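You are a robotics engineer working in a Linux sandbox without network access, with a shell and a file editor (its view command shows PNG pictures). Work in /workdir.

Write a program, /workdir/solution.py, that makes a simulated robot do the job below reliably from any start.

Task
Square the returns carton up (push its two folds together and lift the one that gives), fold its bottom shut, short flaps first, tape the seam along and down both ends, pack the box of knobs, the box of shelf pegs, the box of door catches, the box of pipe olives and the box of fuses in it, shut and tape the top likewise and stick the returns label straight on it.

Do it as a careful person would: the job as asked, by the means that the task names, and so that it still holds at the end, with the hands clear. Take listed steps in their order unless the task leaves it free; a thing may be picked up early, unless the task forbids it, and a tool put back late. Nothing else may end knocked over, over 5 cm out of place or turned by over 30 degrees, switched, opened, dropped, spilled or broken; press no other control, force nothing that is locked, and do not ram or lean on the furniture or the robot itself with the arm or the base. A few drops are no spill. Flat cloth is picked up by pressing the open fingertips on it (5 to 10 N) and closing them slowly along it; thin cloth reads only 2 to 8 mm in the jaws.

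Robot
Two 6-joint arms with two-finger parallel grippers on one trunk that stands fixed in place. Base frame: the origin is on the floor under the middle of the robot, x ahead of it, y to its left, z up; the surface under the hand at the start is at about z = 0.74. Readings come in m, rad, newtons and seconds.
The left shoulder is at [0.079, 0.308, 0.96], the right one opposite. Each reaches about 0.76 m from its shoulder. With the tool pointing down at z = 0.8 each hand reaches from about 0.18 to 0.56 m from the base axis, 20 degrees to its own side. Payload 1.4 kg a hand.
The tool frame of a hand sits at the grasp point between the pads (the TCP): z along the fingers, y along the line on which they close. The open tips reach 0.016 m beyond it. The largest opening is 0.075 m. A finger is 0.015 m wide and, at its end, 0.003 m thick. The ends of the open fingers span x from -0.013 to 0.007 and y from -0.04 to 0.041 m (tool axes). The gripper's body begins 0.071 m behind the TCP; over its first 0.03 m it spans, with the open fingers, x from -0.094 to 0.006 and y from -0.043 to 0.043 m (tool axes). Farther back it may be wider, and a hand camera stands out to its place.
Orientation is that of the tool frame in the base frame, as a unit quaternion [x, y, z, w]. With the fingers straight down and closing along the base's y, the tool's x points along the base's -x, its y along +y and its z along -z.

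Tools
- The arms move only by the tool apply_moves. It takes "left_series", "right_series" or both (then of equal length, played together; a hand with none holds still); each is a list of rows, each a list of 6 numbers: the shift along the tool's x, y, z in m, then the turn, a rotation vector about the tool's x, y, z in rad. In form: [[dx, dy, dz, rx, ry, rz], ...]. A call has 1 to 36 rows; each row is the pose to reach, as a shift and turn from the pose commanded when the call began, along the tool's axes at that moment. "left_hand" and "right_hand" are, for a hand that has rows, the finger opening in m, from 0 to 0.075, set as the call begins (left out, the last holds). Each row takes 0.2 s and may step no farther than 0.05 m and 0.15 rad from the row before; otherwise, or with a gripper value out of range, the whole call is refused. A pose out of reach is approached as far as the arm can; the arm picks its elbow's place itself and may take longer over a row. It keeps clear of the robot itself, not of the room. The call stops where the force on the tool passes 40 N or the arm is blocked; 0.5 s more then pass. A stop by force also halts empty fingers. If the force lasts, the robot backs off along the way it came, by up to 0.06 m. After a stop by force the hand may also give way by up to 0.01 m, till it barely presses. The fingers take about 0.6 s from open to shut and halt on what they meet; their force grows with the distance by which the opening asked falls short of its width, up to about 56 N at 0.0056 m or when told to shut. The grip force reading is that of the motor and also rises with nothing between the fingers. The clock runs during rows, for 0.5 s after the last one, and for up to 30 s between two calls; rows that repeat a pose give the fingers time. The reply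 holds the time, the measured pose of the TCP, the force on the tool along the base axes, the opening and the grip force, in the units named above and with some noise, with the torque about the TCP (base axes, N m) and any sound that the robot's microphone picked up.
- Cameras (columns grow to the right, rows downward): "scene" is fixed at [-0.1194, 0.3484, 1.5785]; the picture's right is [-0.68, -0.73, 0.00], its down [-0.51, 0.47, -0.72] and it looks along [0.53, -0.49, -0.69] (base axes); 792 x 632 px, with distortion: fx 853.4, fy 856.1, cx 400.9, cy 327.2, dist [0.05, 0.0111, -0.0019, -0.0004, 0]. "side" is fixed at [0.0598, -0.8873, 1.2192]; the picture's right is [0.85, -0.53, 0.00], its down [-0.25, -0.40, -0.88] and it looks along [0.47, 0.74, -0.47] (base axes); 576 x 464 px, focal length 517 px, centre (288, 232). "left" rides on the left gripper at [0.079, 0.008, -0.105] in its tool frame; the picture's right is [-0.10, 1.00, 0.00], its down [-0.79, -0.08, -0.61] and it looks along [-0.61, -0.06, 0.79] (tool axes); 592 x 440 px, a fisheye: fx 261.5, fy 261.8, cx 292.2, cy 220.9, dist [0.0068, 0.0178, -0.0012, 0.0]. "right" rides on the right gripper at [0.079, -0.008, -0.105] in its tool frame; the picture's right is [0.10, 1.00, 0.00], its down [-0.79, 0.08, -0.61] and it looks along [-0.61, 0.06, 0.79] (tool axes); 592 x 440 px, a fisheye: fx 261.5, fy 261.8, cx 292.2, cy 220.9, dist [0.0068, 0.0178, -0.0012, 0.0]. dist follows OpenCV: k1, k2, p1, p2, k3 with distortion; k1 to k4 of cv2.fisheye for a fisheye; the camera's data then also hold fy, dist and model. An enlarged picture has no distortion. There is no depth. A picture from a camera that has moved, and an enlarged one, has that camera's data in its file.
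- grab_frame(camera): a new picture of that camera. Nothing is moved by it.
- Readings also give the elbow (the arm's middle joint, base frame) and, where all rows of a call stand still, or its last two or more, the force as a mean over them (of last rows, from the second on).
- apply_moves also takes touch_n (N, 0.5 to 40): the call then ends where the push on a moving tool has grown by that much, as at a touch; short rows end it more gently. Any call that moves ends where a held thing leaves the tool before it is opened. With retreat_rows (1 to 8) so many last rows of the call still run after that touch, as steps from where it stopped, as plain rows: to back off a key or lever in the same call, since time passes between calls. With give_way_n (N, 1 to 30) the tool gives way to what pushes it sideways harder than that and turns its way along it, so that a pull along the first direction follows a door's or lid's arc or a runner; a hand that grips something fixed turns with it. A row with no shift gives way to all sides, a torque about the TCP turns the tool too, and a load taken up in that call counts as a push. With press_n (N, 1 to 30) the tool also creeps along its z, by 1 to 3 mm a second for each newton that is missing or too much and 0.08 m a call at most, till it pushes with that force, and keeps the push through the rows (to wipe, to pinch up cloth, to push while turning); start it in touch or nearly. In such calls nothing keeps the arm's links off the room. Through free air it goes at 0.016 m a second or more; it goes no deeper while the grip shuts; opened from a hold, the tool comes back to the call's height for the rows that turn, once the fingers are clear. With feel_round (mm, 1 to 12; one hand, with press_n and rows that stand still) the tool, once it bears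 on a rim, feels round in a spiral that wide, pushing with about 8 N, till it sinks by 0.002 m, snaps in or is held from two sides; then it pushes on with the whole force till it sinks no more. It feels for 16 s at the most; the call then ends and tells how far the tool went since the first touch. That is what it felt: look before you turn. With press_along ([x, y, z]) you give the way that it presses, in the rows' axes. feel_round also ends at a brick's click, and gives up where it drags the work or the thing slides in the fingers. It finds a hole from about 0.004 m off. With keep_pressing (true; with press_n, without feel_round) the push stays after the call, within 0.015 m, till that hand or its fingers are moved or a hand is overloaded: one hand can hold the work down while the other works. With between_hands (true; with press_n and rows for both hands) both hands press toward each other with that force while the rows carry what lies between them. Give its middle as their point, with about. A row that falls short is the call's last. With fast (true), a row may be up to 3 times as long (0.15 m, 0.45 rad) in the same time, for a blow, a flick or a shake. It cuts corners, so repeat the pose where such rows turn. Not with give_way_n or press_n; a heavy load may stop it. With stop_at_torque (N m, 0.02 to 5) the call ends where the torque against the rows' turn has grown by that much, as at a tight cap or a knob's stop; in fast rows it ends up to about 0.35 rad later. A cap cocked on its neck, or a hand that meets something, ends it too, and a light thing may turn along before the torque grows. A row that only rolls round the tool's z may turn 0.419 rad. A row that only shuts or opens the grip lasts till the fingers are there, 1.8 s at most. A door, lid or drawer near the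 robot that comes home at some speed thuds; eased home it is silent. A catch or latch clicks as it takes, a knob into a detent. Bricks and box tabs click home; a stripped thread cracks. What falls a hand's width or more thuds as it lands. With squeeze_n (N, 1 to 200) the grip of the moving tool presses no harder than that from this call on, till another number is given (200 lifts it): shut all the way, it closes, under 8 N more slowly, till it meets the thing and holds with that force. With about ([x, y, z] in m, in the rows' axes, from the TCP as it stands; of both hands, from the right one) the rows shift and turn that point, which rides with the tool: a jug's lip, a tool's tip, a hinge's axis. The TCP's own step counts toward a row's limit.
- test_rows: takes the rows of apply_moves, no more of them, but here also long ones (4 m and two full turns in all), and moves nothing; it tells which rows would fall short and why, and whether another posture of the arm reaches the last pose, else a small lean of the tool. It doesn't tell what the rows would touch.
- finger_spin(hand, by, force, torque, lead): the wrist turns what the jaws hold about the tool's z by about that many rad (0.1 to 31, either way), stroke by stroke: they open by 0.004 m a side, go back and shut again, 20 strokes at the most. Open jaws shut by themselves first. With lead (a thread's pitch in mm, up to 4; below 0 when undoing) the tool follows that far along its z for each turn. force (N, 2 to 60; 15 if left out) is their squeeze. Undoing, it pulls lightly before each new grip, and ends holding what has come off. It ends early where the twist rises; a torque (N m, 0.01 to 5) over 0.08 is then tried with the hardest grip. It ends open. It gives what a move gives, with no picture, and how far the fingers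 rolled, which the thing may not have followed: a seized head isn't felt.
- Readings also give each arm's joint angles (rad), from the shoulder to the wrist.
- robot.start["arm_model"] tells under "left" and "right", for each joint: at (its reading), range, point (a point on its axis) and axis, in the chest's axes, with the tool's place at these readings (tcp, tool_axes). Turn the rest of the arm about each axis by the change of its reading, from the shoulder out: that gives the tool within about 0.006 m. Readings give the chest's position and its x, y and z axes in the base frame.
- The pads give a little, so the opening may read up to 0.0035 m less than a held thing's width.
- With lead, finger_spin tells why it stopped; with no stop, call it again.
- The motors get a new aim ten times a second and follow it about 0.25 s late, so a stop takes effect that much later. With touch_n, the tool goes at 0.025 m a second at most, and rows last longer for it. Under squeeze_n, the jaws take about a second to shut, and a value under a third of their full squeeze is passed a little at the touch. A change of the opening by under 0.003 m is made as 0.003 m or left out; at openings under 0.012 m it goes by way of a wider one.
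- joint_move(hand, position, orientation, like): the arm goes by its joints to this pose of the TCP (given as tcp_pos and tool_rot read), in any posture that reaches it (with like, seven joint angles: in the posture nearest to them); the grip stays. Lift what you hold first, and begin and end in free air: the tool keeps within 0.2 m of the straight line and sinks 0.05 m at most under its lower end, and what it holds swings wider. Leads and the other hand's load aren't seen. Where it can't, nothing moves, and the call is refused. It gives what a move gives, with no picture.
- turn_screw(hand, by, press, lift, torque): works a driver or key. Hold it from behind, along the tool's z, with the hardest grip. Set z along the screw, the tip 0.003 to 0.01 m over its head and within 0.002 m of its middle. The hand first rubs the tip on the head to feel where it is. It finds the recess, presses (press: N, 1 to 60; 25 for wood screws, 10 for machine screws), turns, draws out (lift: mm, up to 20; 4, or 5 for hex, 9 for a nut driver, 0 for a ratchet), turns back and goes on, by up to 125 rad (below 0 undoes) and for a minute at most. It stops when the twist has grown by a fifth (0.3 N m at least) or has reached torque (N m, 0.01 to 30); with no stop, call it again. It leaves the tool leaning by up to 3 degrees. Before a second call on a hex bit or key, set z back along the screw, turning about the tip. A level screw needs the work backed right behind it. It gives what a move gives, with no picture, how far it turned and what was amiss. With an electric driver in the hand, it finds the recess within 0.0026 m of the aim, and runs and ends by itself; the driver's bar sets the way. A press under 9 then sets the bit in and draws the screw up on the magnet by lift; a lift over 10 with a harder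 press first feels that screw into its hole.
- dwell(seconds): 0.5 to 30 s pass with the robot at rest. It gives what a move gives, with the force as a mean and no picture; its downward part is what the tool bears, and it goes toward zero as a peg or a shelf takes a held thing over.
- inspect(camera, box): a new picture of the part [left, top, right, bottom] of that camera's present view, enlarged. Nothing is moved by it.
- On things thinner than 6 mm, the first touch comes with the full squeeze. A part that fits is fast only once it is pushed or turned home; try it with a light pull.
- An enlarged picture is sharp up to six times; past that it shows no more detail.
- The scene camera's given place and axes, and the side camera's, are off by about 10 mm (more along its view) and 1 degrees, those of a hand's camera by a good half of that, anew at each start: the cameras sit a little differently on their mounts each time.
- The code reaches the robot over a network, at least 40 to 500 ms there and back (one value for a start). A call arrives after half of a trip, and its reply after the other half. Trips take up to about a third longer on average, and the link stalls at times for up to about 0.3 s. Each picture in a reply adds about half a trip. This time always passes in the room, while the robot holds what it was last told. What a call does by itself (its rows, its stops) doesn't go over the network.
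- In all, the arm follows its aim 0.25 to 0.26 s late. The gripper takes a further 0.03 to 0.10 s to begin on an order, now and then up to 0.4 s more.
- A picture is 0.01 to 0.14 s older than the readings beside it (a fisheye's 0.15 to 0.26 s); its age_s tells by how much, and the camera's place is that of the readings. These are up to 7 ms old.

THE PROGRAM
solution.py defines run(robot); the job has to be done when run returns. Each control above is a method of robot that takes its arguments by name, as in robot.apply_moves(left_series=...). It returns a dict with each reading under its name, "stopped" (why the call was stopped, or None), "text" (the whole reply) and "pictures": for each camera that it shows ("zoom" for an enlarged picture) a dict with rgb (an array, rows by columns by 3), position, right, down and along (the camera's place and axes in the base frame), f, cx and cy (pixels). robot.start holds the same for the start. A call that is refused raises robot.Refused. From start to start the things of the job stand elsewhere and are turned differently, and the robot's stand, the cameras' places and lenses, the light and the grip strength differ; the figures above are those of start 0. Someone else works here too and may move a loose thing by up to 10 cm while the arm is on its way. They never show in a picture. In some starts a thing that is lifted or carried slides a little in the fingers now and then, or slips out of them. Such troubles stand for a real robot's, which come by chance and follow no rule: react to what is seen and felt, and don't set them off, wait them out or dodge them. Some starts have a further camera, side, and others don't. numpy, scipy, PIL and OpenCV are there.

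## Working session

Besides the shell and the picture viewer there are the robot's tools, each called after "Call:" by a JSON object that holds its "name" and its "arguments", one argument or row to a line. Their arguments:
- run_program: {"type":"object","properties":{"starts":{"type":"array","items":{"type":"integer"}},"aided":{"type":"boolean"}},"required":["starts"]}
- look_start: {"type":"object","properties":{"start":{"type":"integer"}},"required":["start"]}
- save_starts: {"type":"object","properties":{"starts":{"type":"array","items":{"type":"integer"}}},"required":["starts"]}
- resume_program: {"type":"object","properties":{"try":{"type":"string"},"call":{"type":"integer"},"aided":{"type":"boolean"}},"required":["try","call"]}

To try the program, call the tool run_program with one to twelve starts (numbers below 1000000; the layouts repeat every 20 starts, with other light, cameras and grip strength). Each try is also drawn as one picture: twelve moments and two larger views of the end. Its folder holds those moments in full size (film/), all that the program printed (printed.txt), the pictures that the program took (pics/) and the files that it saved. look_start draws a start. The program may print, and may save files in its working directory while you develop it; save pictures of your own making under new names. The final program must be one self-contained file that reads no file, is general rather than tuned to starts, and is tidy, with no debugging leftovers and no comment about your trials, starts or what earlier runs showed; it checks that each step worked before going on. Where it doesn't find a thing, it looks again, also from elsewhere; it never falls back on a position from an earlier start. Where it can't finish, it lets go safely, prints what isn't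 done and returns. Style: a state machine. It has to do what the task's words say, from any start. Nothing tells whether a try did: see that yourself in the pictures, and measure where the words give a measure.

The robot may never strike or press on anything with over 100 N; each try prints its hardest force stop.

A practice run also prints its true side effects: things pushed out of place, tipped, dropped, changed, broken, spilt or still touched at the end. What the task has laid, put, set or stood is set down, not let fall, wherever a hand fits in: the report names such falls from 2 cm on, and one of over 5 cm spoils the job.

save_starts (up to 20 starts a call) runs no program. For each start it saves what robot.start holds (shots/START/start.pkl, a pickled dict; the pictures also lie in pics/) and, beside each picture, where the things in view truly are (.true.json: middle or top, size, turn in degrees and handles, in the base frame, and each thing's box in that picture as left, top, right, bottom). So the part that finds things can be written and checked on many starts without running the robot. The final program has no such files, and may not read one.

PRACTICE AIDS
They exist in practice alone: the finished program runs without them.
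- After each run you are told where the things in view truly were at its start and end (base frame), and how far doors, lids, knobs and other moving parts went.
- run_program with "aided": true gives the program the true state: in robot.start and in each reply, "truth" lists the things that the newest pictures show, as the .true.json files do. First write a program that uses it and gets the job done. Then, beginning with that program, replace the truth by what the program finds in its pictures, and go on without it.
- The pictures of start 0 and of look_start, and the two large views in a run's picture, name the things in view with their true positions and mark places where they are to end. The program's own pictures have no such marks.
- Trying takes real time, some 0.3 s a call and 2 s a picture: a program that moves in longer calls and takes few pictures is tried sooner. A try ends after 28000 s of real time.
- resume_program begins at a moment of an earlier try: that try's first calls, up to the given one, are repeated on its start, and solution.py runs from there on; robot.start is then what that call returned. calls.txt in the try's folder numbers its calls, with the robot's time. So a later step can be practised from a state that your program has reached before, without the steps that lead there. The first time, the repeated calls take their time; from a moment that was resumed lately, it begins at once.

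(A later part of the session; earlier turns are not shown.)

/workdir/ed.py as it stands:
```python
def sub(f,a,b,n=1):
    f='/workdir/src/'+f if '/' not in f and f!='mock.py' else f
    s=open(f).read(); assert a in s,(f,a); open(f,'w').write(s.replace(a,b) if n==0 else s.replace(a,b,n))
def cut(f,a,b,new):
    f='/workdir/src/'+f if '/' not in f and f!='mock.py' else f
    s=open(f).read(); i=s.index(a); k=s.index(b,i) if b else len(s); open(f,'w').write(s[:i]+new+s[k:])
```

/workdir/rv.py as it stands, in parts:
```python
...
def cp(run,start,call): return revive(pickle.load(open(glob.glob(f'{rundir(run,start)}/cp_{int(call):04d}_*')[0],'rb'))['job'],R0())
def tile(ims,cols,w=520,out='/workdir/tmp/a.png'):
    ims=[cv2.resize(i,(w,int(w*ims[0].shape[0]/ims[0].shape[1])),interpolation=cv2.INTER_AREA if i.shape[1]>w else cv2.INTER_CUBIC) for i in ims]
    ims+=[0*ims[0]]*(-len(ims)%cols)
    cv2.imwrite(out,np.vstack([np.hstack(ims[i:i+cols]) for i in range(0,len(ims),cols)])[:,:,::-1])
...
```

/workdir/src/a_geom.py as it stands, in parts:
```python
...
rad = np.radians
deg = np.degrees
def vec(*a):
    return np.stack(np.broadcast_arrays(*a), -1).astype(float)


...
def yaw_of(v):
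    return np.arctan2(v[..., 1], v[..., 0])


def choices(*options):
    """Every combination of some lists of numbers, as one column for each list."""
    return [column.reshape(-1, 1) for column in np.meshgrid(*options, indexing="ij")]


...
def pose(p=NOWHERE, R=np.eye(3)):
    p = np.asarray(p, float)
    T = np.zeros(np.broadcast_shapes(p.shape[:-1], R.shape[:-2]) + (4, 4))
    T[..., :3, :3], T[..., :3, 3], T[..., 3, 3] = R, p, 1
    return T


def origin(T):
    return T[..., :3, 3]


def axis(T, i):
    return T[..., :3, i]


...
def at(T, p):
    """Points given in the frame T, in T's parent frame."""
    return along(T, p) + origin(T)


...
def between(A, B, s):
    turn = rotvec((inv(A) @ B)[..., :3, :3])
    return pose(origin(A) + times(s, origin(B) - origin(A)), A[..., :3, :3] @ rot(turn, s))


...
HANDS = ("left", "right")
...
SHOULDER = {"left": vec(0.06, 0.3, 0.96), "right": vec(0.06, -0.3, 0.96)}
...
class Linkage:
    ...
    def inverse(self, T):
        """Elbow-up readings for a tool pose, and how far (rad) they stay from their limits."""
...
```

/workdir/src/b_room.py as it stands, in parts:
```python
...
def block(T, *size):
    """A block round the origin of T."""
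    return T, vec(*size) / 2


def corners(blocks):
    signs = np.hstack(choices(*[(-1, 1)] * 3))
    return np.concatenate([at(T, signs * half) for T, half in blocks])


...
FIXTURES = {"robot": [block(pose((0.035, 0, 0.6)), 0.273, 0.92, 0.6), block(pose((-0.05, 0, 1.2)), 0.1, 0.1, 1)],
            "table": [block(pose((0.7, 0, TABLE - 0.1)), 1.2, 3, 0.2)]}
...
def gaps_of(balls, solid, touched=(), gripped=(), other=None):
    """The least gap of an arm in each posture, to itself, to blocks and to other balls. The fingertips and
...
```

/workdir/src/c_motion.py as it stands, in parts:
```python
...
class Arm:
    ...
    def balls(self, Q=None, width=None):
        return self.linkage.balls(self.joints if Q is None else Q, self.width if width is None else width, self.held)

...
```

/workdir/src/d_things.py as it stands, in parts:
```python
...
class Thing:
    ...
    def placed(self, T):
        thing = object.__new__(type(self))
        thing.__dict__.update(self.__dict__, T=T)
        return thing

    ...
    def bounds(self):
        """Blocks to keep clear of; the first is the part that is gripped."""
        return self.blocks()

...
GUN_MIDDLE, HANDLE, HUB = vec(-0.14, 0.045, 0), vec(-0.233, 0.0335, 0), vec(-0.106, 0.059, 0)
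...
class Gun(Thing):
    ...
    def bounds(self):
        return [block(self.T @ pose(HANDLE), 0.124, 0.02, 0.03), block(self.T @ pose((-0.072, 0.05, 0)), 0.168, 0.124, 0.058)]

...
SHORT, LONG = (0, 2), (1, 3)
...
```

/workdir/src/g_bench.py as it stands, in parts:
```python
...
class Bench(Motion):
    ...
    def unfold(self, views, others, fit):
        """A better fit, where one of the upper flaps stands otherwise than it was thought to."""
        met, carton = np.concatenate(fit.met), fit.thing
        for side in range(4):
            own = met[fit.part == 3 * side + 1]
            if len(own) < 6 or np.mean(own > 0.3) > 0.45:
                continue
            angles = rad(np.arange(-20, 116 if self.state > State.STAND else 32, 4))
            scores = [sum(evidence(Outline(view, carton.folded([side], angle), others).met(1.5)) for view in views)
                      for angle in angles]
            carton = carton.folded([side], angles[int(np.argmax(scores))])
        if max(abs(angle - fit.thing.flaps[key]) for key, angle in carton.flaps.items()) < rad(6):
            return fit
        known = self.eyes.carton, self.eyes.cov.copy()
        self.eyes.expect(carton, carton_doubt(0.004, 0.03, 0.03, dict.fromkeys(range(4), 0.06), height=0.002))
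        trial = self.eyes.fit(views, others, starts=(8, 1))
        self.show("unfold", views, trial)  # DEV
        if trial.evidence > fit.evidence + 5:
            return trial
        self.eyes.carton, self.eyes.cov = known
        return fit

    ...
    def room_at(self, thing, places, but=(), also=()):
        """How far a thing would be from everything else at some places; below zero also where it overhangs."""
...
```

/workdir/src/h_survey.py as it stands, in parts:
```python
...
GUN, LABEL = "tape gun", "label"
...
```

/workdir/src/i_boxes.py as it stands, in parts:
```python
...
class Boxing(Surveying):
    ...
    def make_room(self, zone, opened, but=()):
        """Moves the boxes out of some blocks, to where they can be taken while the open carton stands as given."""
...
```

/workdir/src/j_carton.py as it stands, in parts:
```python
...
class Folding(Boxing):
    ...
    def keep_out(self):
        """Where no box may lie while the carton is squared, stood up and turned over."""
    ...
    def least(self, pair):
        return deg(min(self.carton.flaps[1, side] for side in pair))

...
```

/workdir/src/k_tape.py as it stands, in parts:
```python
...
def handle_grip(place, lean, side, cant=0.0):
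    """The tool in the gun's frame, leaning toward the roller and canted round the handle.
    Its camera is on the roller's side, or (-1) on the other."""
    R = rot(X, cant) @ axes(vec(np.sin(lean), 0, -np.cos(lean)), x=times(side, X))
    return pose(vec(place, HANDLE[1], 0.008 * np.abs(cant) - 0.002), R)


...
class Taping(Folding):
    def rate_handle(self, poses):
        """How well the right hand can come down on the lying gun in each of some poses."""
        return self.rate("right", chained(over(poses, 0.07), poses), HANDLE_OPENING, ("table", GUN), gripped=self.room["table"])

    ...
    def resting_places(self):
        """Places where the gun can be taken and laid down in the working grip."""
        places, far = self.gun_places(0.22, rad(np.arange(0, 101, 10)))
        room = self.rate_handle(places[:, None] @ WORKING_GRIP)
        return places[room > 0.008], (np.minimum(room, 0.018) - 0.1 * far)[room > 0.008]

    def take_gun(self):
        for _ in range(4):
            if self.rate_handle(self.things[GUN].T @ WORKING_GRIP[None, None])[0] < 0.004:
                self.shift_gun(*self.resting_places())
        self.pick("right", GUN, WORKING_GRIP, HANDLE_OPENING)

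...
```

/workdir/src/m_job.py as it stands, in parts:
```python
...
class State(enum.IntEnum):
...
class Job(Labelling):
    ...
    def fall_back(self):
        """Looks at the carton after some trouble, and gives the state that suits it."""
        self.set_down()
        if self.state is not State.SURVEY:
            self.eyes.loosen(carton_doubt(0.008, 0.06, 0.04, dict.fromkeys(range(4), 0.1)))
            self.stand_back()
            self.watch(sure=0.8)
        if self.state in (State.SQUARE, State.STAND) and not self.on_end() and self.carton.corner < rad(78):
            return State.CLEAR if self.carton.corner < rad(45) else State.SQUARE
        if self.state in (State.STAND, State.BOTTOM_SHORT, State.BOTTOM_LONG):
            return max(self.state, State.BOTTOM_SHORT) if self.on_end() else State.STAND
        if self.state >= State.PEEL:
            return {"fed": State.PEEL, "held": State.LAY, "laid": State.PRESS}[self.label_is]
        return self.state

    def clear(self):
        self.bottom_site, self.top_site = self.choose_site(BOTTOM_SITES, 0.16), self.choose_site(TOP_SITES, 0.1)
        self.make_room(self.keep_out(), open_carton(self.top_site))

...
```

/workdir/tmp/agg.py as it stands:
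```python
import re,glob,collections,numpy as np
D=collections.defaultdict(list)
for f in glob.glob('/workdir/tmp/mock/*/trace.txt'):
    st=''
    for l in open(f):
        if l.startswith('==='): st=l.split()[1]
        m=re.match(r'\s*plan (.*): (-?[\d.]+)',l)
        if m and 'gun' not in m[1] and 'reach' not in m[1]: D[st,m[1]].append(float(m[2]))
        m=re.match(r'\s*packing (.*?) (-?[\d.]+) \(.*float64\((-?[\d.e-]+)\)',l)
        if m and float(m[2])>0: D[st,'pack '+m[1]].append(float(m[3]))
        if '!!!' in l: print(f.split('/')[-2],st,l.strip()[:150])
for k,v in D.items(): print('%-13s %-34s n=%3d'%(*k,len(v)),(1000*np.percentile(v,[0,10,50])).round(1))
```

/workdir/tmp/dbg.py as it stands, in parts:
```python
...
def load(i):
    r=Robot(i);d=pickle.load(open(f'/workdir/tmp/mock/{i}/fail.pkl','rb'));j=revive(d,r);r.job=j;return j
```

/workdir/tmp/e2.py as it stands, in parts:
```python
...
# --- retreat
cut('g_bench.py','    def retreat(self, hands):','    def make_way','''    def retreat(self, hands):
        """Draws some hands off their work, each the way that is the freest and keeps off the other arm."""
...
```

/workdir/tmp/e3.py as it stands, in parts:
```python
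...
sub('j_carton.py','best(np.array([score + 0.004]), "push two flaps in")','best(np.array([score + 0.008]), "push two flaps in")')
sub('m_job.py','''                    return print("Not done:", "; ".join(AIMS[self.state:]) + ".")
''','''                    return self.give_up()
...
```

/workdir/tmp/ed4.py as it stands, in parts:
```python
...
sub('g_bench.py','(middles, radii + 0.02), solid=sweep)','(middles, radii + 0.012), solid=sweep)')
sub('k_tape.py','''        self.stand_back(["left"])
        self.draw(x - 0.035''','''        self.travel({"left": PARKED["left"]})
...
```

```bash
cd /workdir && ./py - <<'E'
from ed import *
sub('g_bench.py','np.mean(own > 0.3) > 0.45:','np.mean(own > 0.3) > 0.7:')
sub('m_job.py','''        if self.state >= State.PEEL:
            return {"fed"''','''        if self.state in (State.BOTTOM_TAPE, State.TOP_TAPE) and self.least(LONG) < 38:
            return State(self.state - 1)
        if self.state >= State.PEEL:
            return {"fed"''')
E
cat allmock.sh; SEED=1 timeout 570 ./allmock.sh > tmp/allmock.out 2>&1; tail -25 tmp/allmock.out | cut -c1-200
```

```text
#!/bin/bash
cd /workdir; export OMP_NUM_THREADS=1 OPENBLAS_NUM_THREADS=1
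(python3 mock.py $(seq 0 9) > tmp/s_a.txt 2>&1 & python3 mock.py $(seq 10 19) > tmp/s_b.txt 2>&1; wait); cat tmp/s_a.txt tmp/s_b.txt | grep -v "^Not done" | cut -c1-200
1 The carton is packed, taped and labelled.
2 The carton is packed, taped and labelled.
3 The carton is packed, taped and labelled.
4 The carton is packed, taped and labelled.
5 The carton is packed, taped and labelled.
6 While trying to tape the bottom: the arms can't shift the gun.
seal > tape > take_gun > shift_gun > best
gave up
7 The carton is packed, taped and labelled.
8 The carton is packed, taped and labelled.
9 The carton is packed, taped and labelled.
   mem 487
10 The carton is packed, taped and labelled.
11 The carton is packed, taped and labelled.
12 While trying to tape the bottom: the arms can't shift the gun.
seal > tape > take_gun > shift_gun > best
gave up
13 The carton is packed, taped and labelled.
14 The carton is packed, taped and labelled.
15 The carton is packed, taped and labelled.
16 The carton is packed, taped and labelled.
17 The carton is packed, taped and labelled.
18 The carton is packed, taped and labelled.
19 The carton is packed, taped and labelled.
   mem 487
```

```bash
cd /workdir && diff bak/src_068/b_room.py src/b_room.py; sed -n 1,115p src/b_room.py; cat tmp/dbg.py; tail -5 tmp/mock/6/trace.txt | cut -c1-200;  tail -5 tmp/mock/12/trace.txt | cut -c1-200
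```

```text
24c24
< FIXTURES = {"robot": [block(pose((0.03, 0, 0.6)), 0.265, 0.92, 0.6), block(pose((-0.05, 0, 1.2)), 0.1, 0.1, 1)],
---
> FIXTURES = {"robot": [block(pose((0.035, 0, 0.6)), 0.273, 0.92, 0.6), block(pose((-0.05, 0, 1.2)), 0.1, 0.1, 1)],


# ----------------------------------------------------------------------------
# Keeping clear. The arms are chains of balls, the things in the room are blocks.
# ----------------------------------------------------------------------------
TABLE = 0.74


def block(T, *size):
    """A block round the origin of T."""
    return T, vec(*size) / 2


def corners(blocks):
    signs = np.hstack(choices(*[(-1, 1)] * 3))
    return np.concatenate([at(T, signs * half) for T, half in blocks])


def spread(blocks):
    """Twenty-five points across the middle of each block."""
    return np.concatenate([at(T, np.hstack(choices(*[np.linspace(-1, 1, 5)] * 2, [0])) * half) for T, half in blocks])


FIXTURES = {"robot": [block(pose((0.035, 0, 0.6)), 0.273, 0.92, 0.6), block(pose((-0.05, 0, 1.2)), 0.1, 0.1, 1)],
            "table": [block(pose((0.7, 0, TABLE - 0.1)), 1.2, 3, 0.2)]}


def off_blocks(P, blocks):
    """Distance from points to the nearest of some blocks, below zero inside."""
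    flat = P.reshape(-1, 3).T
    least = np.full(flat.shape[1], 1.0)
    for T, half in blocks:
        d = np.abs(T[:3, :3].T @ (flat - T[:3, 3:])) - half[:, None]
        out = np.maximum(d, 0)
        least = np.minimum(least, np.sqrt((out * out).sum(0)) + np.minimum(d.max(0), 0))
    return least.reshape(P.shape[:-1])


def off_balls(P, radii, middles, sizes):
    """For each posture, the least gap between two sets of balls."""
    if P.ndim > middles.ndim == 2 and len(P) > 1 and P.size * len(sizes) > 6e6:
        return np.concatenate([off_balls(half, radii, middles, sizes) for half in np.array_split(P, 2)])
    square = dot(P, P)[..., None] + dot(middles, middles)[..., None, :] - 2 * P @ np.swapaxes(middles, -1, -2)
    return (np.sqrt(np.maximum(square, 0)) - radii[:, None] - sizes).min((-1, -2))


def gaps_of(balls, solid, touched=(), gripped=(), other=None):
    """The least gap of an arm in each posture, to itself, to blocks and to other balls. The fingertips and
    what they hold may meet the blocks that are touched, the whole fingers those that are gripped."""
    P, radii = balls
    first = FORE.start - 3
    least = off_balls(P[..., BODY.start:, :], radii[BODY.start:], P[..., :4, :], radii[:4])
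    for blocks, last in ((solid, None), (touched, TIPS.start), (gripped, FINGERS.start)):
        if len(blocks):
            least = np.minimum(least, (off_blocks(P[..., first:last, :], blocks) - radii[first:last]).min(-1))
    if len(radii) > FINGERS.stop:
        held, arm = slice(FINGERS.stop, None), slice(FORE.stop)
        least = np.minimum(least, off_balls(P[..., held, :], radii[held], P[..., arm, :], radii[arm]))
    if other is not None:
        least = np.minimum(least, off_balls(P, radii, *other))
    return least


def joint_line(a, b, step=0.04):
    return np.linspace(a, b, 2 + int(np.abs(b - a).max() / step))


def joint_distance(a, b):
    return norm((a - b) * (1, 1, 0.8, 0.5, 0.4, 0.25))


def route(start, goal, gaps, margin):
    """Postures along a way through joint space on which all kinds of gaps keep the margin,
    but for near its two ends; or None."""
    ends = np.array([start, goal])
    at_ends = np.minimum(gaps(ends) - 0.002, margin)
    rng = np.random.default_rng(0)

    def free(a, b):
        Q = joint_line(a, b)
        need = np.minimum(margin, (at_ends + 0.06 * joint_distance(Q[:, None], ends)[..., None]).min(1))
        return bool((gaps(Q) >= need).all())

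    def branch(tree, i):
        return [] if i < 0 else branch(tree, tree[1][i]) + [tree[0][i]]

    def shortened(way):
        for _ in range(40):
            if len(way) < 3:
                break
            i, j = np.sort(rng.choice(len(way) - 1, 2, replace=False))
            a, b = (way[k] + (way[k + 1] - way[k]) * rng.choice([0, rng.random(), 1]) for k in (i, j))
            if free(a, b):
                way = way[:i + 1] + [a, b] + way[j + 1:]
                way = [q for k, q in enumerate(way) if k == 0 or joint_distance(q, way[k - 1]) > 1e-9]
        return np.concatenate([[start]] + [joint_line(a, b)[1:] for a, b in zip(way, way[1:])])

    if free(start, goal):
        return joint_line(start, goal)
    trees = [([start], [-1]), ([goal], [-1])]
    for turn in range(900):
        grown, other = trees[turn % 2], trees[1 - turn % 2]
        wish = ends[rng.integers(2)] + rng.normal(size=6) * rng.choice([0.15, 0.4, 0.9])
        wish = np.clip(wish, JOINT_LOW + 0.08, JOINT_HIGH - 0.08)
        i = int(np.argmin(joint_distance(np.array(grown[0]), wish)))
        new = grown[0][i] + (wish - grown[0][i]) * min(1.0, 0.4 / joint_distance(wish, grown[0][i]))
        if not free(grown[0][i], new):
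            continue
        grown[0].append(new)
        grown[1].append(i)
        j = int(np.argmin(joint_distance(np.array(other[0]), new)))
        if free(new, other[0][j]):
            way = branch(grown, len(grown[0]) - 1) + branch(other, j)[::-1]
            return shortened(way if turn % 2 == 0 else way[::-1])
    return None
import sys,os
sys.path.insert(0,'/workdir')
import mock as M
from mock import *
os.chdir('/workdir/tmp/mock/s')
def load(i):
    r=Robot(i);d=pickle.load(open(f'/workdir/tmp/mock/{i}/fail.pkl','rb'));j=revive(d,r);r.job=j;return j
    tips [92. 92.] [0.066 0.066]
=== BOTTOM_TAPE t=298 calls 121 pics 90 cpu 9
  taping [105] [30] 0.018 | 0.024 [-0.07  0.  ] [ 0.5  -0.   -0.87] | 0.019 [-0.04   0.064] [ 0.61 -0.73 -0.31] | 0.016 [-0.05   0.048] [ 0.6  -0.72 -0.34]
  plan shift the gun: -1.0000 (0 of 1)
!!! TROUBLE BOTTOM_TAPE the arms can't shift the gun
  taping [105] [30] 0.019 | 0.019 [-0.05  0.  ] [ 0.5  -0.   -0.87] | 0.017 [-0.04   0.064] [ 0.73 -0.61 -0.31] | 0.017 [-0.07   0.048] [ 0.57 -0.68 -0.45]
  plan shift the gun: 0.8944 (10 of 11)
  gun to [ 0.694 -0.678  0.769] 23.0 -0.069 0.029 [-0.195] [22.] [-1] [-42.]
  plan shift the gun: -1.0000 (0 of 1)
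!!! TROUBLE BOTTOM_TAPE the arms can't shift the gun
```

```bash
cd /workdir && cat > tmp/g6.py <<'E'
import sys; sys.path.insert(0,'/workdir/tmp')
from dbg import *
for i in (6,12):
    j=load(i); gun=j.things[GUN]; arm=j.arms['right']
    print(i,'gun',origin(gun.T).round(3),deg(yaw_of(axis(gun.T,0))).round(),'handle',at(gun.T,HANDLE).round(3),'table',j.table)
    for name,rob in (('new',j.room['robot']),('old',[block(pose((0.03, 0, 0.6)), 0.265, 0.92, 0.6), block(pose((-0.05, 0, 1.2)), 0.1, 0.1, 1)])):
        j.room['robot']=rob
        place, lean, side, cant = choices((-0.195, -0.235, -0.275), rad([-34, -22, -10, 0, 10, 22, 34, 46]), (1, -1), rad([0, -12, -28, -42, -54, 12, 28, 42]))
        grips = handle_grip(place, lean, side, cant)
        picks = j.rate_handle(gun.T @ grips)
        picks[gaps_of(arm.balls(arm.linkage.inverse(gun.T @ grips[:, 0])[0], 0.02), [], gripped=gun.bounds()) < -0.008] = -1
        k=np.argsort(-picks)[:6]
        pl,w=j.resting_places()
        print(name,len(pl),(picks>0.003).sum(),[(round(picks[a],4),place[a,0],round(deg(lean[a,0])),side[a,0],round(deg(cant[a,0]))) for a in k])
        print('   room at', j.room_at(gun, gun.T[None], [GUN]), [(origin(p).round(2)[:2].tolist(), round(deg(yaw_of(axis(p,0))))) for p in pl[np.argsort(-w)[:4]]])
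E
./py tmp/g6.py 2>&1 | sed 's/np.float64//g; s/np.int64//g'; grep -n "def \|SEED\|SHIFT" mock.py | head -50
```

```text
6 gun [ 0.771 -0.61   0.769] 29.0 handle [ 0.552 -0.695  0.769] table ((0.30500000000000016, 0.9), (-0.9099999999999999, 0.27))
new 0 85 [((0.0502), (-0.275), 10, (-1), -42), ((0.0472), (-0.235), 22, (-1), -42), ((0.0464), (-0.195), 34, (-1), -42), ((0.0446), (-0.275), 22, (-1), -42), ((0.0434), (-0.195), 22, (-1), -42), ((0.0431), (-0.235), 34, (-1), -42)]
   room at [0.03822134] []
old 0 85 [((0.0502), (-0.275), 10, (-1), -42), ((0.0472), (-0.235), 22, (-1), -42), ((0.0464), (-0.195), 34, (-1), -42), ((0.0446), (-0.275), 22, (-1), -42), ((0.0434), (-0.195), 22, (-1), -42), ((0.0431), (-0.235), 34, (-1), -42)]
   room at [0.03822134] []
12 gun [ 0.694 -0.678  0.769] 23.0 handle [ 0.466 -0.737  0.769] table ((0.3200000000000002, 0.9), (-0.96, 0.22))
new 6 52 [((0.0521), (-0.195), 10, (-1), -42), ((0.0453), (-0.195), 0, (-1), -42), ((0.0429), (-0.195), 22, (-1), -28), ((0.0399), (-0.235), 0, (-1), -42), ((0.0384), (-0.195), 10, (-1), -54), ((0.0365), (-0.235), 10, (-1), -28)]
   room at [0.02532837] [([0.63, -0.54], 29), ([0.54, -0.6], 19), ([0.63, -0.6], 19), ([0.6, -0.56], 19)]
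old 6 52 [((0.0521), (-0.195), 10, (-1), -42), ((0.0453), (-0.195), 0, (-1), -42), ((0.0429), (-0.195), 22, (-1), -28), ((0.0399), (-0.235), 0, (-1), -42), ((0.0384), (-0.195), 10, (-1), -54), ((0.0365), (-0.235), 10, (-1), -28)]
   room at [0.02532837] [([0.63, -0.54], 29), ([0.54, -0.6], 19), ([0.63, -0.6], 19), ([0.6, -0.56], 19)]
10:    def __init__(s,i): s.start=D.start(i);s._n=1;s.t=0;s.pics=0
11:    def test_rows(s,**k): return {}
12:    def dwell(s,seconds): s.t+=seconds
13:    def apply_moves(s,**k):
21:    def read(s,r):
29:    def move(s,paths,*a,**k):
34:    def trace(s,*a): pass
35:    def show(s,*a): pass
36:    def checkpoint(s):
38:    def survey(s):
48:        rng=np.random.default_rng(s.i+int(os.environ.get('SEED',0))*100)
51:            if 'SEED' in os.environ: E=pickle.load(open('/workdir/tmp/errors.pkl','rb'));s.eyes.errors[SPAN[h]]=rng.multivariate_normal(E.mean(0),1.7*np.cov(E.T));note('errors',h,(s.eyes.errors[SPAN[h]][[0,8,9,10]]*(1000,57,57,57)).round(1))
52:            else: s.eyes.errors[SPAN[h]]+=C[0]/C[0,0]*float(os.environ.get('SHIFT',0))
54:    def watch(s,hands=HANDS,sure=None): s.robot.pics+=3
55:    def confirm(s,n,h): s.robot.pics+=3;return True
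56:    def grasp(s,hand,name,grip,*a,**k):
58:    def pinch(s,h): s.between=0.003;Job.pinch(s,h);s.between=0.0004
59:    def check_packed(s,n): s.look_inside.__func__ and s.face('right',corners(s.things[n].placed(s.carton.T@s.packed[n]).blocks())[1::2],Z,0.97);s.robot.pics+=1
60:    def hanging(s): pass
61:    def give_up(s): print("gave up")
62:    def gauge_gun(s): s.robot.pics+=3
63:    def check_tape(s):
66:    def check_label(s,side): pass
67:    def gauge_label(s):
70:    def back_off(s):
75:def main():
85:def plot(j,extra=(),S=520):
87:    def px(P): return np.stack([(0.45-P[...,1])*S,(0.85-P[...,0])*S],-1).round().astype(np.int32)
88:    def poly(b,c,fill=False):
```

```bash
cd /workdir && cat src/i_boxes.py; sed -n 75,110p mock.py
```

```text
# ----------------------------------------------------------------------------
# The small boxes: out of the way first, into the carton later.
# ----------------------------------------------------------------------------
ANY_LEAN, UPRIGHT = rad([0, 15, 28, 37, 44, 50, 55]), rad([0, 6, 12])
BITE = 0.018

# Three boxes go side by side and two on top of them, all in the middle of the carton, where the short
# flaps don't reach. For each: its place across the carton, the box under it, and the hand's lean off the wall.
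STOWAGE = {"knobs": (0.051, None, rad(12)), "shelf pegs": (-0.003, None, 0.0), "door catches": (-0.054, None, rad(-13)),
           "pipe olives": (0.044, "knobs", rad(7)), "fuses": (-0.046, "door catches", rad(-8))}


def box_grips(box, leans, lengthwise=False, skews=(0,), stretch=(0,)):
    """Tool poses in a box's frame, the skews that they are taken with, and the opening for them.
    A stretched grip takes the box nearer to its top and to the end that faces the hand."""
    yaw, lean, roll, skew, stretch = choices(vec(0, math.pi) + lengthwise * SHUT, leans, (0, math.pi), skews, stretch)
    keep = (((lean > 0) | (roll == 0)) & ((lean > 0.7) | (stretch == 0)))[:, 0]
    corner = (box.size[int(lengthwise)] * np.cos(skew) - box.size[1 - lengthwise] * np.abs(np.sin(skew))) / 2
    back = np.minimum(stretch, 1) * (corner - 0.011) + 0.015 * np.maximum(stretch - 1, 0)
    p = times(box.size[2] / 2 - BITE + 0.006 * np.minimum(stretch, 1) + TIP[2] * np.cos(lean), Z) - times(back, heading(yaw))
    return pose(p, aimed(yaw, lean, roll))[keep], skew[keep], min(OPEN, box.size[1 - lengthwise] + 0.026)


def lean_of(T):
    return np.arccos(np.clip(-T[..., 2, 2], -1, 1))


class Boxing(Surveying):
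    def rate_grips(self, hand, name, poses, opening, but=(), solid=()):
        """How well a hand can come down on a box in each of some poses."""
        return self.rate(hand, chained(hovering(poses, 0.06), poses), opening, ("table", name, *but),
                         [*solid, *self.load()], touched=self.room["table"])

    def ways_to_pick(self, hand, name, leans, plain=False):
        """The best few ways for a hand to take a box, as (score, grip, opening, skew)."""
        box, ways = self.things[name], []
        for lengthwise in (False, True)[:1 if plain or box.size[0] > 0.066 else 2]:
            grips, skews, opening = box_grips(box, leans, lengthwise, rad([0, -12, 12] + [-24, 24] * (not lengthwise)),
                                              np.linspace(0, 2, 5))
            room = self.rate_grips(hand, name, box.T @ pose(R=rot(Z, skews)) @ grips, opening)
            cost = lean_of(grips) + 3 * np.abs(skews) + 3 * lengthwise + 60 * norm(origin(grips)[..., :2])
            score = np.minimum(room, 0.012) - 0.003 * cost[:, 0] + self.whim(len(room))
            ways += [(score[k], grips[k, 0], opening, skews[k, 0]) for k in np.flatnonzero(room > 0.001)]
        return sorted(ways, key=lambda way: -way[0])

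    def out_of_reach(self, name):
        return not any(self.ways_to_pick(hand, name, ANY_LEAN) for hand in HANDS)

    def reach_of(self, hand, name, places, leans, **room):
        """How well a hand could take a box from each of some places."""
        grips, _, opening = box_grips(self.things[name], leans)
        poses = (places[:, None, None] @ grips).reshape(-1, 1, 4, 4)
        return self.rate_grips(hand, name, poses, opening, **room).reshape(len(places), len(grips)).max(1)

    def spots(self, name, margin, but, also=()):
        """Free places on the table for a box."""
        box, ((front, _), (right, left)) = self.things[name], self.table
        x, y, yaw = choices(np.arange(front + 0.03, 0.7, 0.02), np.arange(max(right + 0.06, -0.86), left, 0.02), rad(np.arange(0, 180, 30)))
        places = lying(x, y, origin(box.T)[2], yaw)[:, 0]
        gun = [(T, half + 0.04) for T, half in self.room[GUN]]
        places = places[self.room_at(box, places, but, [*also, *gun]) > margin]
        return np.random.default_rng(0).permutation(places)[:900]

    def ranks(self, name, places, **room):
        """For a box at each of some places: 3 if the right hand can take it upright, 2 if it can by leaning,
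        1 if only the left hand can, else 0."""
        ranks = np.zeros(len(places))
        for rank, hand, leans in ((3, "right", UPRIGHT[:2]), (2, "right", ANY_LEAN[1:]), (1, "left", ANY_LEAN)):
            left = np.flatnonzero(ranks == 0)
            ranks[left[self.reach_of(hand, name, places[left], leans, **room) > 0.006]] = rank
        return ranks

    def plan_shuttle(self, name, places, worth):
        """The best way to take a box to one of some places with one hand, as (score, hand, way, place)."""
        places, worth = places[worth > 0], worth[worth > 0] - 0.01 * gap(places[worth > 0], self.things[name].T)[0]
        places, worth = np.concatenate([places, places @ pose(R=rot(Z, math.pi))]), np.tile(worth, 2)
        plans = [(-1, None, None, None)]
        for hand in HANDS * bool(len(places)):
            for way in self.ways_to_pick(hand, name, ANY_LEAN)[:8]:
                room = self.rate_grips(hand, name, (places @ way[1])[:, None], way[2])
                score = np.where(room > 0.003, 3 * way[0] + np.minimum(room, 0.015) + worth + 0.2, -1)
                plans.append((score.max(), hand, way, places[np.argmax(score)]))
        return max(plans, key=lambda plan: plan[0])

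    def shuttle(self, name, plan):
        _, hand, (_, grip, opening, skew), place = plan
        note(f"  shuttle {name} by {hand} lean {deg(lean_of(grip)):.0f} skew {deg(skew):.0f} to", origin(place).round(3), deg(yaw_of(axis(place, 0))).round())  # DEV
        self.pick(hand, name, grip, opening, skew)
        self.put(hand, place, opening)

    def sweep(self, name):
        """Pushes a box that neither hand can take toward one of the shoulders, with the flat of the closed fingers."""
        box, plans = self.things[name], []
        turn, lean, side, far = (v[:, 0] for v in choices(rad(np.arange(-30, 31, 10)), rad([45, 52, 59, 65]), (1, -1), (0.03, 0.06, 0.09)))
        for hand in HANDS:
            yaw = yaw_of(origin(box.T) - SHOULDER[hand]) + turn
            push = times(side, heading(yaw + SHUT))
            places = shifted(box.T @ pose(R=rot(Z, wrap(yaw - yaw_of(axis(box.T, 0)), SHUT))), times(far, push))
            R, ahead = axes(aimed(yaw, lean)[..., 2], x=push), 0.012 * heading(yaw) + (0.013 - box.size[2] / 2) * Z
            start, end = (tip_at(origin(T) + ahead - times(np.abs(along(inv(T), push)) @ box.size / 2 + off, push), R)
                          for T, off in ((box.T, 0.02), (places, 0.007)))
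            poses = np.stack([raised(start, 0.055), start, end, raised(shifted(end, -0.015 * push), 0.055)], 1)
            room = self.rate(hand, poses, but=("table", name), touched=self.room["table"])
            free = (self.room_at(box, places, [name]) > 0.015) & (self.room_at(box, between(box.T, places, 0.5), [name]) > 0.008)
            near = np.min([norm(origin(places) - shoulder) for shoulder in SHOULDER.values()], 0)
            score = np.where(free & (room > 0.002), 1 - near + 3 * np.minimum(room, 0.008) + self.whim(len(room)), -1)
            plans.append((score.max(), hand, poses[np.argmax(score)], places[np.argmax(score)]))
        _, hand, poses, place = plans[best(np.array([plan[0] for plan in plans]), f"reach the {name}")]
        note("  sweep", name, hand, origin(box.T).round(3), origin(place).round(3), axis(poses[0], 2).round(2))  # DEV
        self.approach(hand, poses, 0)
        if not self.confirm(name, hand):
            raise Moved(f"the {name} isn't where it was thought to be")
        poses = shifted(poses, origin(self.things[name].T) - origin(box.T))
        self.move({hand: poses[:2]}, speed=0.07)
        self.settle(hand)
        self.move({hand: poses[2]}, speed=0.04, hold=1)
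        self.move({hand: poses[3]}, hold=1)
        self.enter(name, box.placed(place))
        self.confirm(name, hand)

    def loose_boxes(self):
        return [name for name in BOXES if name in self.room]

    def make_room(self, zone, opened, but=()):
        """Moves the boxes out of some blocks, to where they can be taken while the open carton stands as given."""
        def in_the_way(name):
            later = self.ranks(name, self.things[name].T[None], but=["carton", *BOXES], solid=solid)
            return off_blocks(spread(self.room[name]), zone).min() < 0.004 or not later[0]

        solid, stuck = [block(opened.T, LENGTH + 0.04, WIDTH + 0.04, 2 * (HINGE[1] + FLAP))], []
        for _ in range(3 * len(BOXES)):
            waiting = [name for name in self.loose_boxes() if name not in but and in_the_way(name)]
            if not waiting:
                return
            for margin, name in [(margin, name) for margin in (0.028, 0.016, 0.009) for name in waiting]:
                places = self.spots(name, margin, [name], zone)
                ranks = self.ranks(name, places, but=["carton"], solid=solid)
                plan = self.plan_shuttle(name, places, 0.01 * ranks)
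                if plan[0] > 0:
                    self.shuttle(name, plan)
                    break
            else:
                far = [name for name in stuck if name in waiting and self.out_of_reach(name)]
                if far:
                    self.sweep(far[0])
                stuck, zone = waiting, zone + [block(self.things[name].T, 0.28, 0.28, 0.2) for name in waiting]
        raise Trouble(f"there is no way to move the {waiting[0]} aside")

    def slot(self, name):
        """Where a box is to lie, in the carton's frame, with room for a finger between it and its neighbour."""
        (across, under, _), size = STOWAGE[name], self.things[name].size
        beside = [origin(T)[1] - (self.things[other].size[1] + size[1]) / 2 - 0.009
                  for other, T in self.packed.items() if not under and STOWAGE[other][0] > across]
        floor = BOARD / 2 - HINGE[0] + (self.things[under].size[2] if under else 0)
        return pose((0, max(min([across, *beside]), across - 0.005), floor + size[2] / 2))

    def load(self):
        """The blocks of the boxes that are in the carton."""
        return [block(self.carton.T @ T, *self.things[name].size) for name, T in self.packed.items()]

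    def lowering(self, name, grip):
        """Rows of tool poses from over the flaps down to a box's place, and how awkward each row is."""
        size, slot = self.things[name].size, self.slot(name)
        across, lean = origin(slot)[1], STOWAGE[name][2]
        half, pitch, outward = choices((0, math.pi), rad(np.linspace(-12, 12, 7)), rad([0, 8, 15]))
        sink = vec(0, 0.27, 0.55, 0.8, 1)
        lift = (size[1] * abs(math.sin(lean)) + size[0] * np.abs(np.sin(pitch))) / 2
        top = HINGE[1] + FLAP + size[2] / 2 + 0.022
        p = vec(0, np.interp(sink, (0, 0.55, 1), (0.3, 0.6, 1)) * across, top + sink * (origin(slot)[2] + lift - top))
        leans = lean * np.interp(sink, (0, 0.55, 1), (0, 0.45, 1)) + outward * np.interp(sink, (0, 0.55), (1, 0))
        return self.carton.T @ pose(p, rot(X, leans) @ rot(Y, pitch) @ rot(Z, half)) @ grip, (np.abs(pitch) + 0.2 * outward)[:, 0]

    def plan_packing(self, name, ways):
        """The best of some ways to take a box such that the right hand can set it in the carton, or None."""
        plans = []
        for way in ways[:16]:
            poses, awkward = self.lowering(name, way[1])
            room = self.rate("right", poses, self.things[name].size[1], gripped=self.carton.blocks(), but=["carton"])
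            score = np.where(room > -0.008, way[0] + np.minimum(room, 0.005) - 0.03 * awkward + 0.1, -1)
            plans.append((score.max(), way, int(np.argmax(score)), room[np.argmax(score)]))
        plan = max(plans, key=lambda plan: plan[0], default=(-1,))
        note("  packing", name, round(plan[0], 4), plan[2:])  # DEV
        return plan[1:3] if plan[0] > 0 else None

    def relay(self, name):
        """Brings a box to where the right hand can take it upright, or at least take it at all."""
        places = self.spots(name, 0.025, [name], [(T, half + 0.02) for T, half in self.room["carton"]])
        ranks = self.ranks(name, places)
        near = norm(origin(places) - SHOULDER["right"])
        within_reach = bool(self.ways_to_pick("right", name, ANY_LEAN))
        plan = self.plan_shuttle(name, places, (ranks > 1 + within_reach) * (0.03 * ranks - 0.05 * np.abs(near - 0.46)))
        if plan[0] > 0:
            self.shuttle(name, plan)
        else:
            self.make_room([block(self.things[name].T, 0.28, 0.28, 0.2)], self.carton, [name])
            if self.out_of_reach(name):
                self.sweep(name)

    def pack(self, name):
        """Sets one box in its place in the carton."""
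        for relays in range(4):
            plan = self.plan_packing(name, self.ways_to_pick("right", name, UPRIGHT, plain=True))
            lies = inv(self.carton.T) @ self.things[name].T
            if self.over_carton(name) and (plan is None or gap(lies, self.slot(name))[0] < 0.015):
                del self.room[name]
                self.packed[name] = lies
                return
            if plan is not None:
                break
            if relays == 3:
                raise Trouble(f"the right hand can't pack the {name}")
            self.relay(name)
        (_, grip, opening, skew), k = plan
        self.pick("right", name, grip, opening, skew)
        self.approach("right", self.lowering(name, grip)[0][k], margin=0.018)
        self.confirm_carton()
        self.check_hold("right")
        poses, width = self.lowering(name, grip)[0][k], self.things[name].size[1]
        self.move({"right": chained(poses[:-1], between(poses[-2], poses[-1], 0.35))})
        self.settle("right")
        self.move({"right": raised(poses[-1], -0.003)}, speed=0.04, hold=1)
        short = origin(self.arms["right"].now)[2] - origin(poses[-1])[2]
        note(f"  {name} short by {short:.4f}")  # DEV
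        if short > 0.016:
            self.move({"right": poses[::-1]})
            raise Trouble(f"the {name} has met something in the carton")
        self.release("right", self.carton.T @ self.slot(name), width + 0.007)
        del self.room[name]
        self.packed[name] = self.slot(name)
        self.move({"right": chained(backed(poses[-1], 0.025), poses[-3::-1])})
        self.check_packed(name)

    def look_inside(self, box):
        """A view of the place in the carton where a box should lie, and what may hide it there."""
        self.face("right", corners(box.blocks())[1::2], Z, 0.97)
        return [self.eyes.take("right")], [*self.carton.blocks(), *self.load()]

    def check_packed(self, name):
        """Sees how a box has come to lie in the carton."""
        box = self.things[name].placed(self.carton.T @ self.packed.pop(name))
        views, hiding = self.look_inside(box)
        fit = self.eyes.refine(box, views, doubt(0.005, 0.08, 0.003, 0.03), hiding, starts=(16, 1))
        self.show(f"packed {name}", views, fit)  # DEV
        self.packed[name] = inv(self.carton.T) @ (fit.thing.T if fit.share > 0.4 else box.T)
        if fit.share < 0.15:
            self.find(name)

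    def over_carton(self, name, margin=0.0):
        x, y, _ = at(inv(self.carton.T), origin(self.things[name].T))
        return max(abs(x) - LENGTH / 2, abs(y) - WIDTH / 2) < margin

    def find(self, name):
        """A box that isn't seen, and was last over the open carton, has gone into it."""
        try:
            super().find(name)
            self.packed.pop(name, None)
        except Trouble:
            if name not in BOXES or self.state is not State.PACK or not self.over_carton(name, 0.03):
                raise
            del self.room[name]
            self.packed.setdefault(name, self.slot(name))
def main():
    global STOP
    STOP=os.environ.get('STOP','').split()
    for i in map(int,sys.argv[1:]):
        os.makedirs(f'/workdir/tmp/mock/{i}',exist_ok=True);os.chdir(f'/workdir/tmp/mock/{i}');os.system('rm -f trace.txt')
        r=Robot(i);j=Mock(r);r.job=j;j.i=i;j.t0=time.time();print(i,end=' ')
        try: j.run()
        except Exception: print(traceback.format_exc()[-600:])
        import resource;print('   mem',resource.getrusage(0).ru_maxrss//1000) if i%10==9 else 0;sys.stdout.flush()

def plot(j,extra=(),S=520):
    im=np.full((int(.75*S),int(1.0*S),3),255,np.uint8)
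    def px(P): return np.stack([(0.45-P[...,1])*S,(0.85-P[...,0])*S],-1).round().astype(np.int32)
    def poly(b,c,fill=False):
        h=cv2.convexHull(px(corners([b])))
        cv2.fillConvexPoly(im,h,c) if fill else cv2.polylines(im,[h],True,c,1,cv2.LINE_AA)
    (f,_),(r,l)=j.table;poly(block(pose(((f+.9)/2,(r+l)/2,0)),.9-f,l-r,1),(225,240,250),True)
    for h in HANDS: cv2.circle(im,tuple(px(SHOULDER[h]).tolist()),int(.48*S),(170,170,170),1)
    col={'knobs':(160,0,130),'shelf pegs':(0,150,0),'door catches':(0,120,255),'pipe olives':(220,80,0),'fuses':(0,200,220)}
    for n,B in j.room.items():
        if n in FIXTURES: continue
        for b in B: poly(b,col.get(n,(80,80,80)),n in col)
    for b,c in extra: poly(b,c)
    cv2.putText(im,str(j.i),(5,20),0,.7,(0,0,0),2);return im
if __name__=='__main__': main()
```

```bash
cd /workdir && diff bak/src_068/i_boxes.py src/i_boxes.py | cut -c1-200; grep -h "shuttle" tmp/mock/6/trace.txt tmp/mock/12/trace.txt tmp/mock/14/trace.txt; cat > tmp/g7.py <<'E'
import sys; sys.path.insert(0,'/workdir/tmp')
from dbg import *
def plot2(j,S=420):
    im=np.full((int(.75*S),int(1.45*S),3),255,np.uint8)
    def px(P): return np.stack([(0.45-P[...,1])*S,(0.9-P[...,0])*S],-1).round().astype(np.int32)
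    def poly(b,c,fill=False):
        h=cv2.convexHull(px(corners([b])))
        cv2.fillConvexPoly(im,h,c) if fill else cv2.polylines(im,[h],True,c,1,cv2.LINE_AA)
    (f,_),(r,l)=j.table;poly(block(pose(((f+.9)/2,(r+l)/2,0)),.9-f,l-r,1),(225,240,250),True)
    for h in HANDS: cv2.circle(im,tuple(px(SHOULDER[h]).tolist()),int(.48*S),(170,170,170),1)
    col={'knobs':(160,0,130),'shelf pegs':(0,150,0),'door catches':(0,120,255),'pipe olives':(220,80,0),'fuses':(0,200,220)}
    for n,B in j.room.items():
        if n in FIXTURES: continue
        for b in B: poly(b,col.get(n,(80,80,80)),n in col)
    for b in j.keep_out2: poly(b,(0,0,255))
    cv2.putText(im,str(j.i),(5,20),0,.7,(0,0,0),2);return im
ims=[]
for i in (6,12):
    j=load(i); j.keep_out2=[]; ims.append(plot2(j))
cv2.imwrite('/workdir/tmp/a.png',np.hstack(ims))
E
./py tmp/g7.py
```

```text
60c60
<         x, y, yaw = choices(np.arange(front + 0.03, 0.7, 0.02), np.arange(max(right, -0.6), left, 0.02), rad(np.arange(0, 180, 30)))
---
>         x, y, yaw = choices(np.arange(front + 0.03, 0.7, 0.02), np.arange(max(right + 0.06, -0.86), left, 0.02), rad(np.arange(0, 180, 30)))
137c137
<             for margin, name in [(margin, name) for margin in (0.028, 0.016) for name in waiting]:
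---
>             for margin, name in [(margin, name) for margin in (0.028, 0.016, 0.009) for name in waiting]:
  shuttle knobs by left lean 15 skew 0 to [0.355 0.13  0.758] 120.0
  shuttle door catches by right lean 0 skew 0 to [ 0.335 -0.43   0.757] 90.0
  shuttle pipe olives by right lean 50 skew 0 to [ 0.355 -0.55   0.756] 90.0
  shuttle fuses by right lean 37 skew 0 to [ 0.395 -0.65   0.754] 60.0
  shuttle knobs by left lean 37 skew 0 to [0.53  0.1   0.758] -150.0
  shuttle door catches by left lean 28 skew 0 to [0.45  0.18  0.757] 0.0
  shuttle pipe olives by right lean 15 skew 0 to [ 0.37  -0.72   0.756] -120.0
  shuttle fuses by right lean 44 skew 0 to [ 0.67  -0.48   0.754] -60.0
  shuttle knobs by left lean 15 skew 0 to [0.49  0.24  0.758] 180.0
  shuttle shelf pegs by right lean 37 skew 0 to [ 0.37  -0.84   0.755] 120.0
  shuttle fuses by right lean 50 skew 0 to [0.37  0.24  0.754] 150.0
  shuttle knobs by left lean 28 skew 0 to [0.35  0.04  0.758] 90.0
  shuttle shelf pegs by right lean 37 skew 12 to [ 0.43  -0.48   0.755] 90.0
  shuttle door catches by left lean 0 skew 0 to [0.39  0.06  0.757] 60.0
  shuttle pipe olives by left lean 50 skew 0 to [0.37  0.04  0.756] 60.0
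  shuttle fuses by left lean 0 skew 0 to [0.37  0.06  0.754] -120.0
```

View /workdir/tmp/a.png

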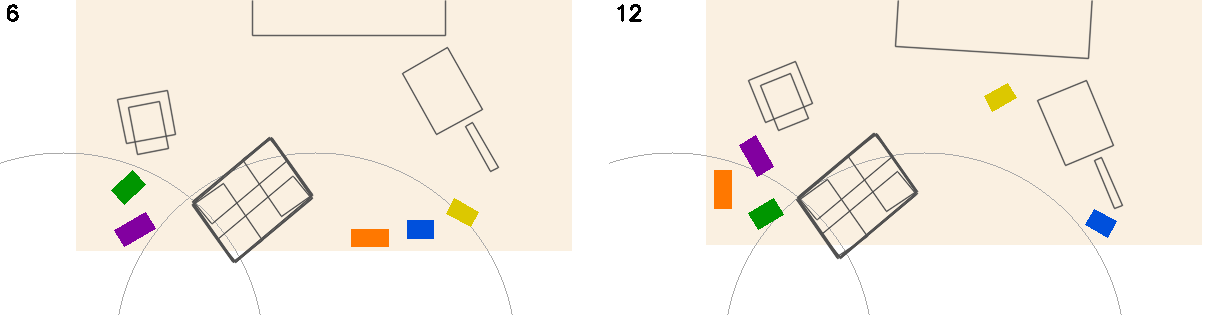

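```bash
cd /workdir && ./py - <<'E'
from ed import *
sub('k_tape.py','''    def take_gun(self):
''','''    def berth(self):
        """The room that the gun needs on its way to the best of those places."""
        gun, (places, worth) = self.things[GUN], self.resting_places()
        way = between(gun.T, places[np.argmax(worth)], vec(0.5, 1)) if len(places) else []
        return [(T, half + 0.02) for place in way for T, half in gun.placed(place).bounds()]

    def take_gun(self):
''')
sub('m_job.py','self.make_room(self.keep_out(), ','self.make_room(self.keep_out() + self.berth(), ')
E
SEED=1 timeout 570 ./allmock.sh > tmp/allmock.out 2>&1; grep -v "is packed" tmp/allmock.out | cut -c1-200; ./py tmp/agg.py 2>&1 | tail -30 | cut -c1-200
```

```text
   mem 487
   mem 487
SQUARE        square the carton                  n= 20 [ 5.7 18.6 21.7]
STAND         stand the carton up                n= 20 [12.3 16.4 24.4]
BOTTOM_SHORT  fold a flap                        n= 40 [13.4 13.8 18.8]
BOTTOM_SHORT  push two flaps in                  n= 20 [ 6.6 11.2 15.5]
BOTTOM_LONG   fold a flap                        n= 40 [15.2 15.2 15.4]
BOTTOM_LONG   push two flaps in                  n= 20 [31.5 31.5 31.8]
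BOTTOM_TAPE   tape the carton where it stands    n= 20 [15.  18.3 21.5]
TURN          turn the carton over               n= 20 [ 5.2 12.1 12.1]
PACK          pack knobs                         n= 20 [2.  2.1 2.2]
PACK          pack shelf pegs                    n= 20 [-3.1 -3.  -2.6]
PACK          pack door catches                  n= 20 [2.8 4.6 5.2]
PACK          pack pipe olives                   n= 20 [3.9 4.4 6.7]
PACK          pack fuses                         n= 20 [3.  3.9 5. ]
TOP_SHORT     fold a flap                        n= 40 [18.8 18.8 19.3]
TOP_SHORT     push two flaps in                  n= 20 [10.2 13.4 15.3]
TOP_LONG      fold a flap                        n= 40 [ 5.7  6.5 11.1]
TOP_LONG      push two flaps in                  n= 20 [31.4 31.4 31.8]
TOP_TAPE      draw the carton into place         n=  4 [16.6 16.6 16.6]
TOP_TAPE      tape the carton where it stands    n= 20 [15.1 16.6 16.6]
PEEL          carry the label                    n= 20 [ 95.7 101.7 106. ]
PEEL          press the label on                 n= 20 [19. 19. 19.]
BOTTOM_TAPE   draw the carton into place         n=  1 [14.9 14.9 14.9]
```

```bash
cd /workdir; for s in 2 3; do SEED=$s timeout 280 ./allmock.sh > tmp/allmock.out 2>&1; echo seed $s; grep -v "is packed" tmp/allmock.out | cut -c1-200; grep -c "is packed" tmp/allmock.out; done
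```

```text
seed 2
0
seed 3
0
```

```bash
cd /workdir && pkill -f mock.py; sleep 1; for s in 2 3; do SEED=$s ./allmock.sh > tmp/allmock$s.out 2>&1; echo seed $s; grep -v "is packed" tmp/allmock$s.out | cut -c1-200; grep -c "is packed" tmp/allmock$s.out; rm -rf tmp/mock_$s; cp -r tmp/mock tmp/mock_$s; done
```

```text
seed 2
   mem 502
   mem 502
20
Still running in the background as job /tmp/bash_jobs.1000/8296a8e6aa44 (pid 23726).
```

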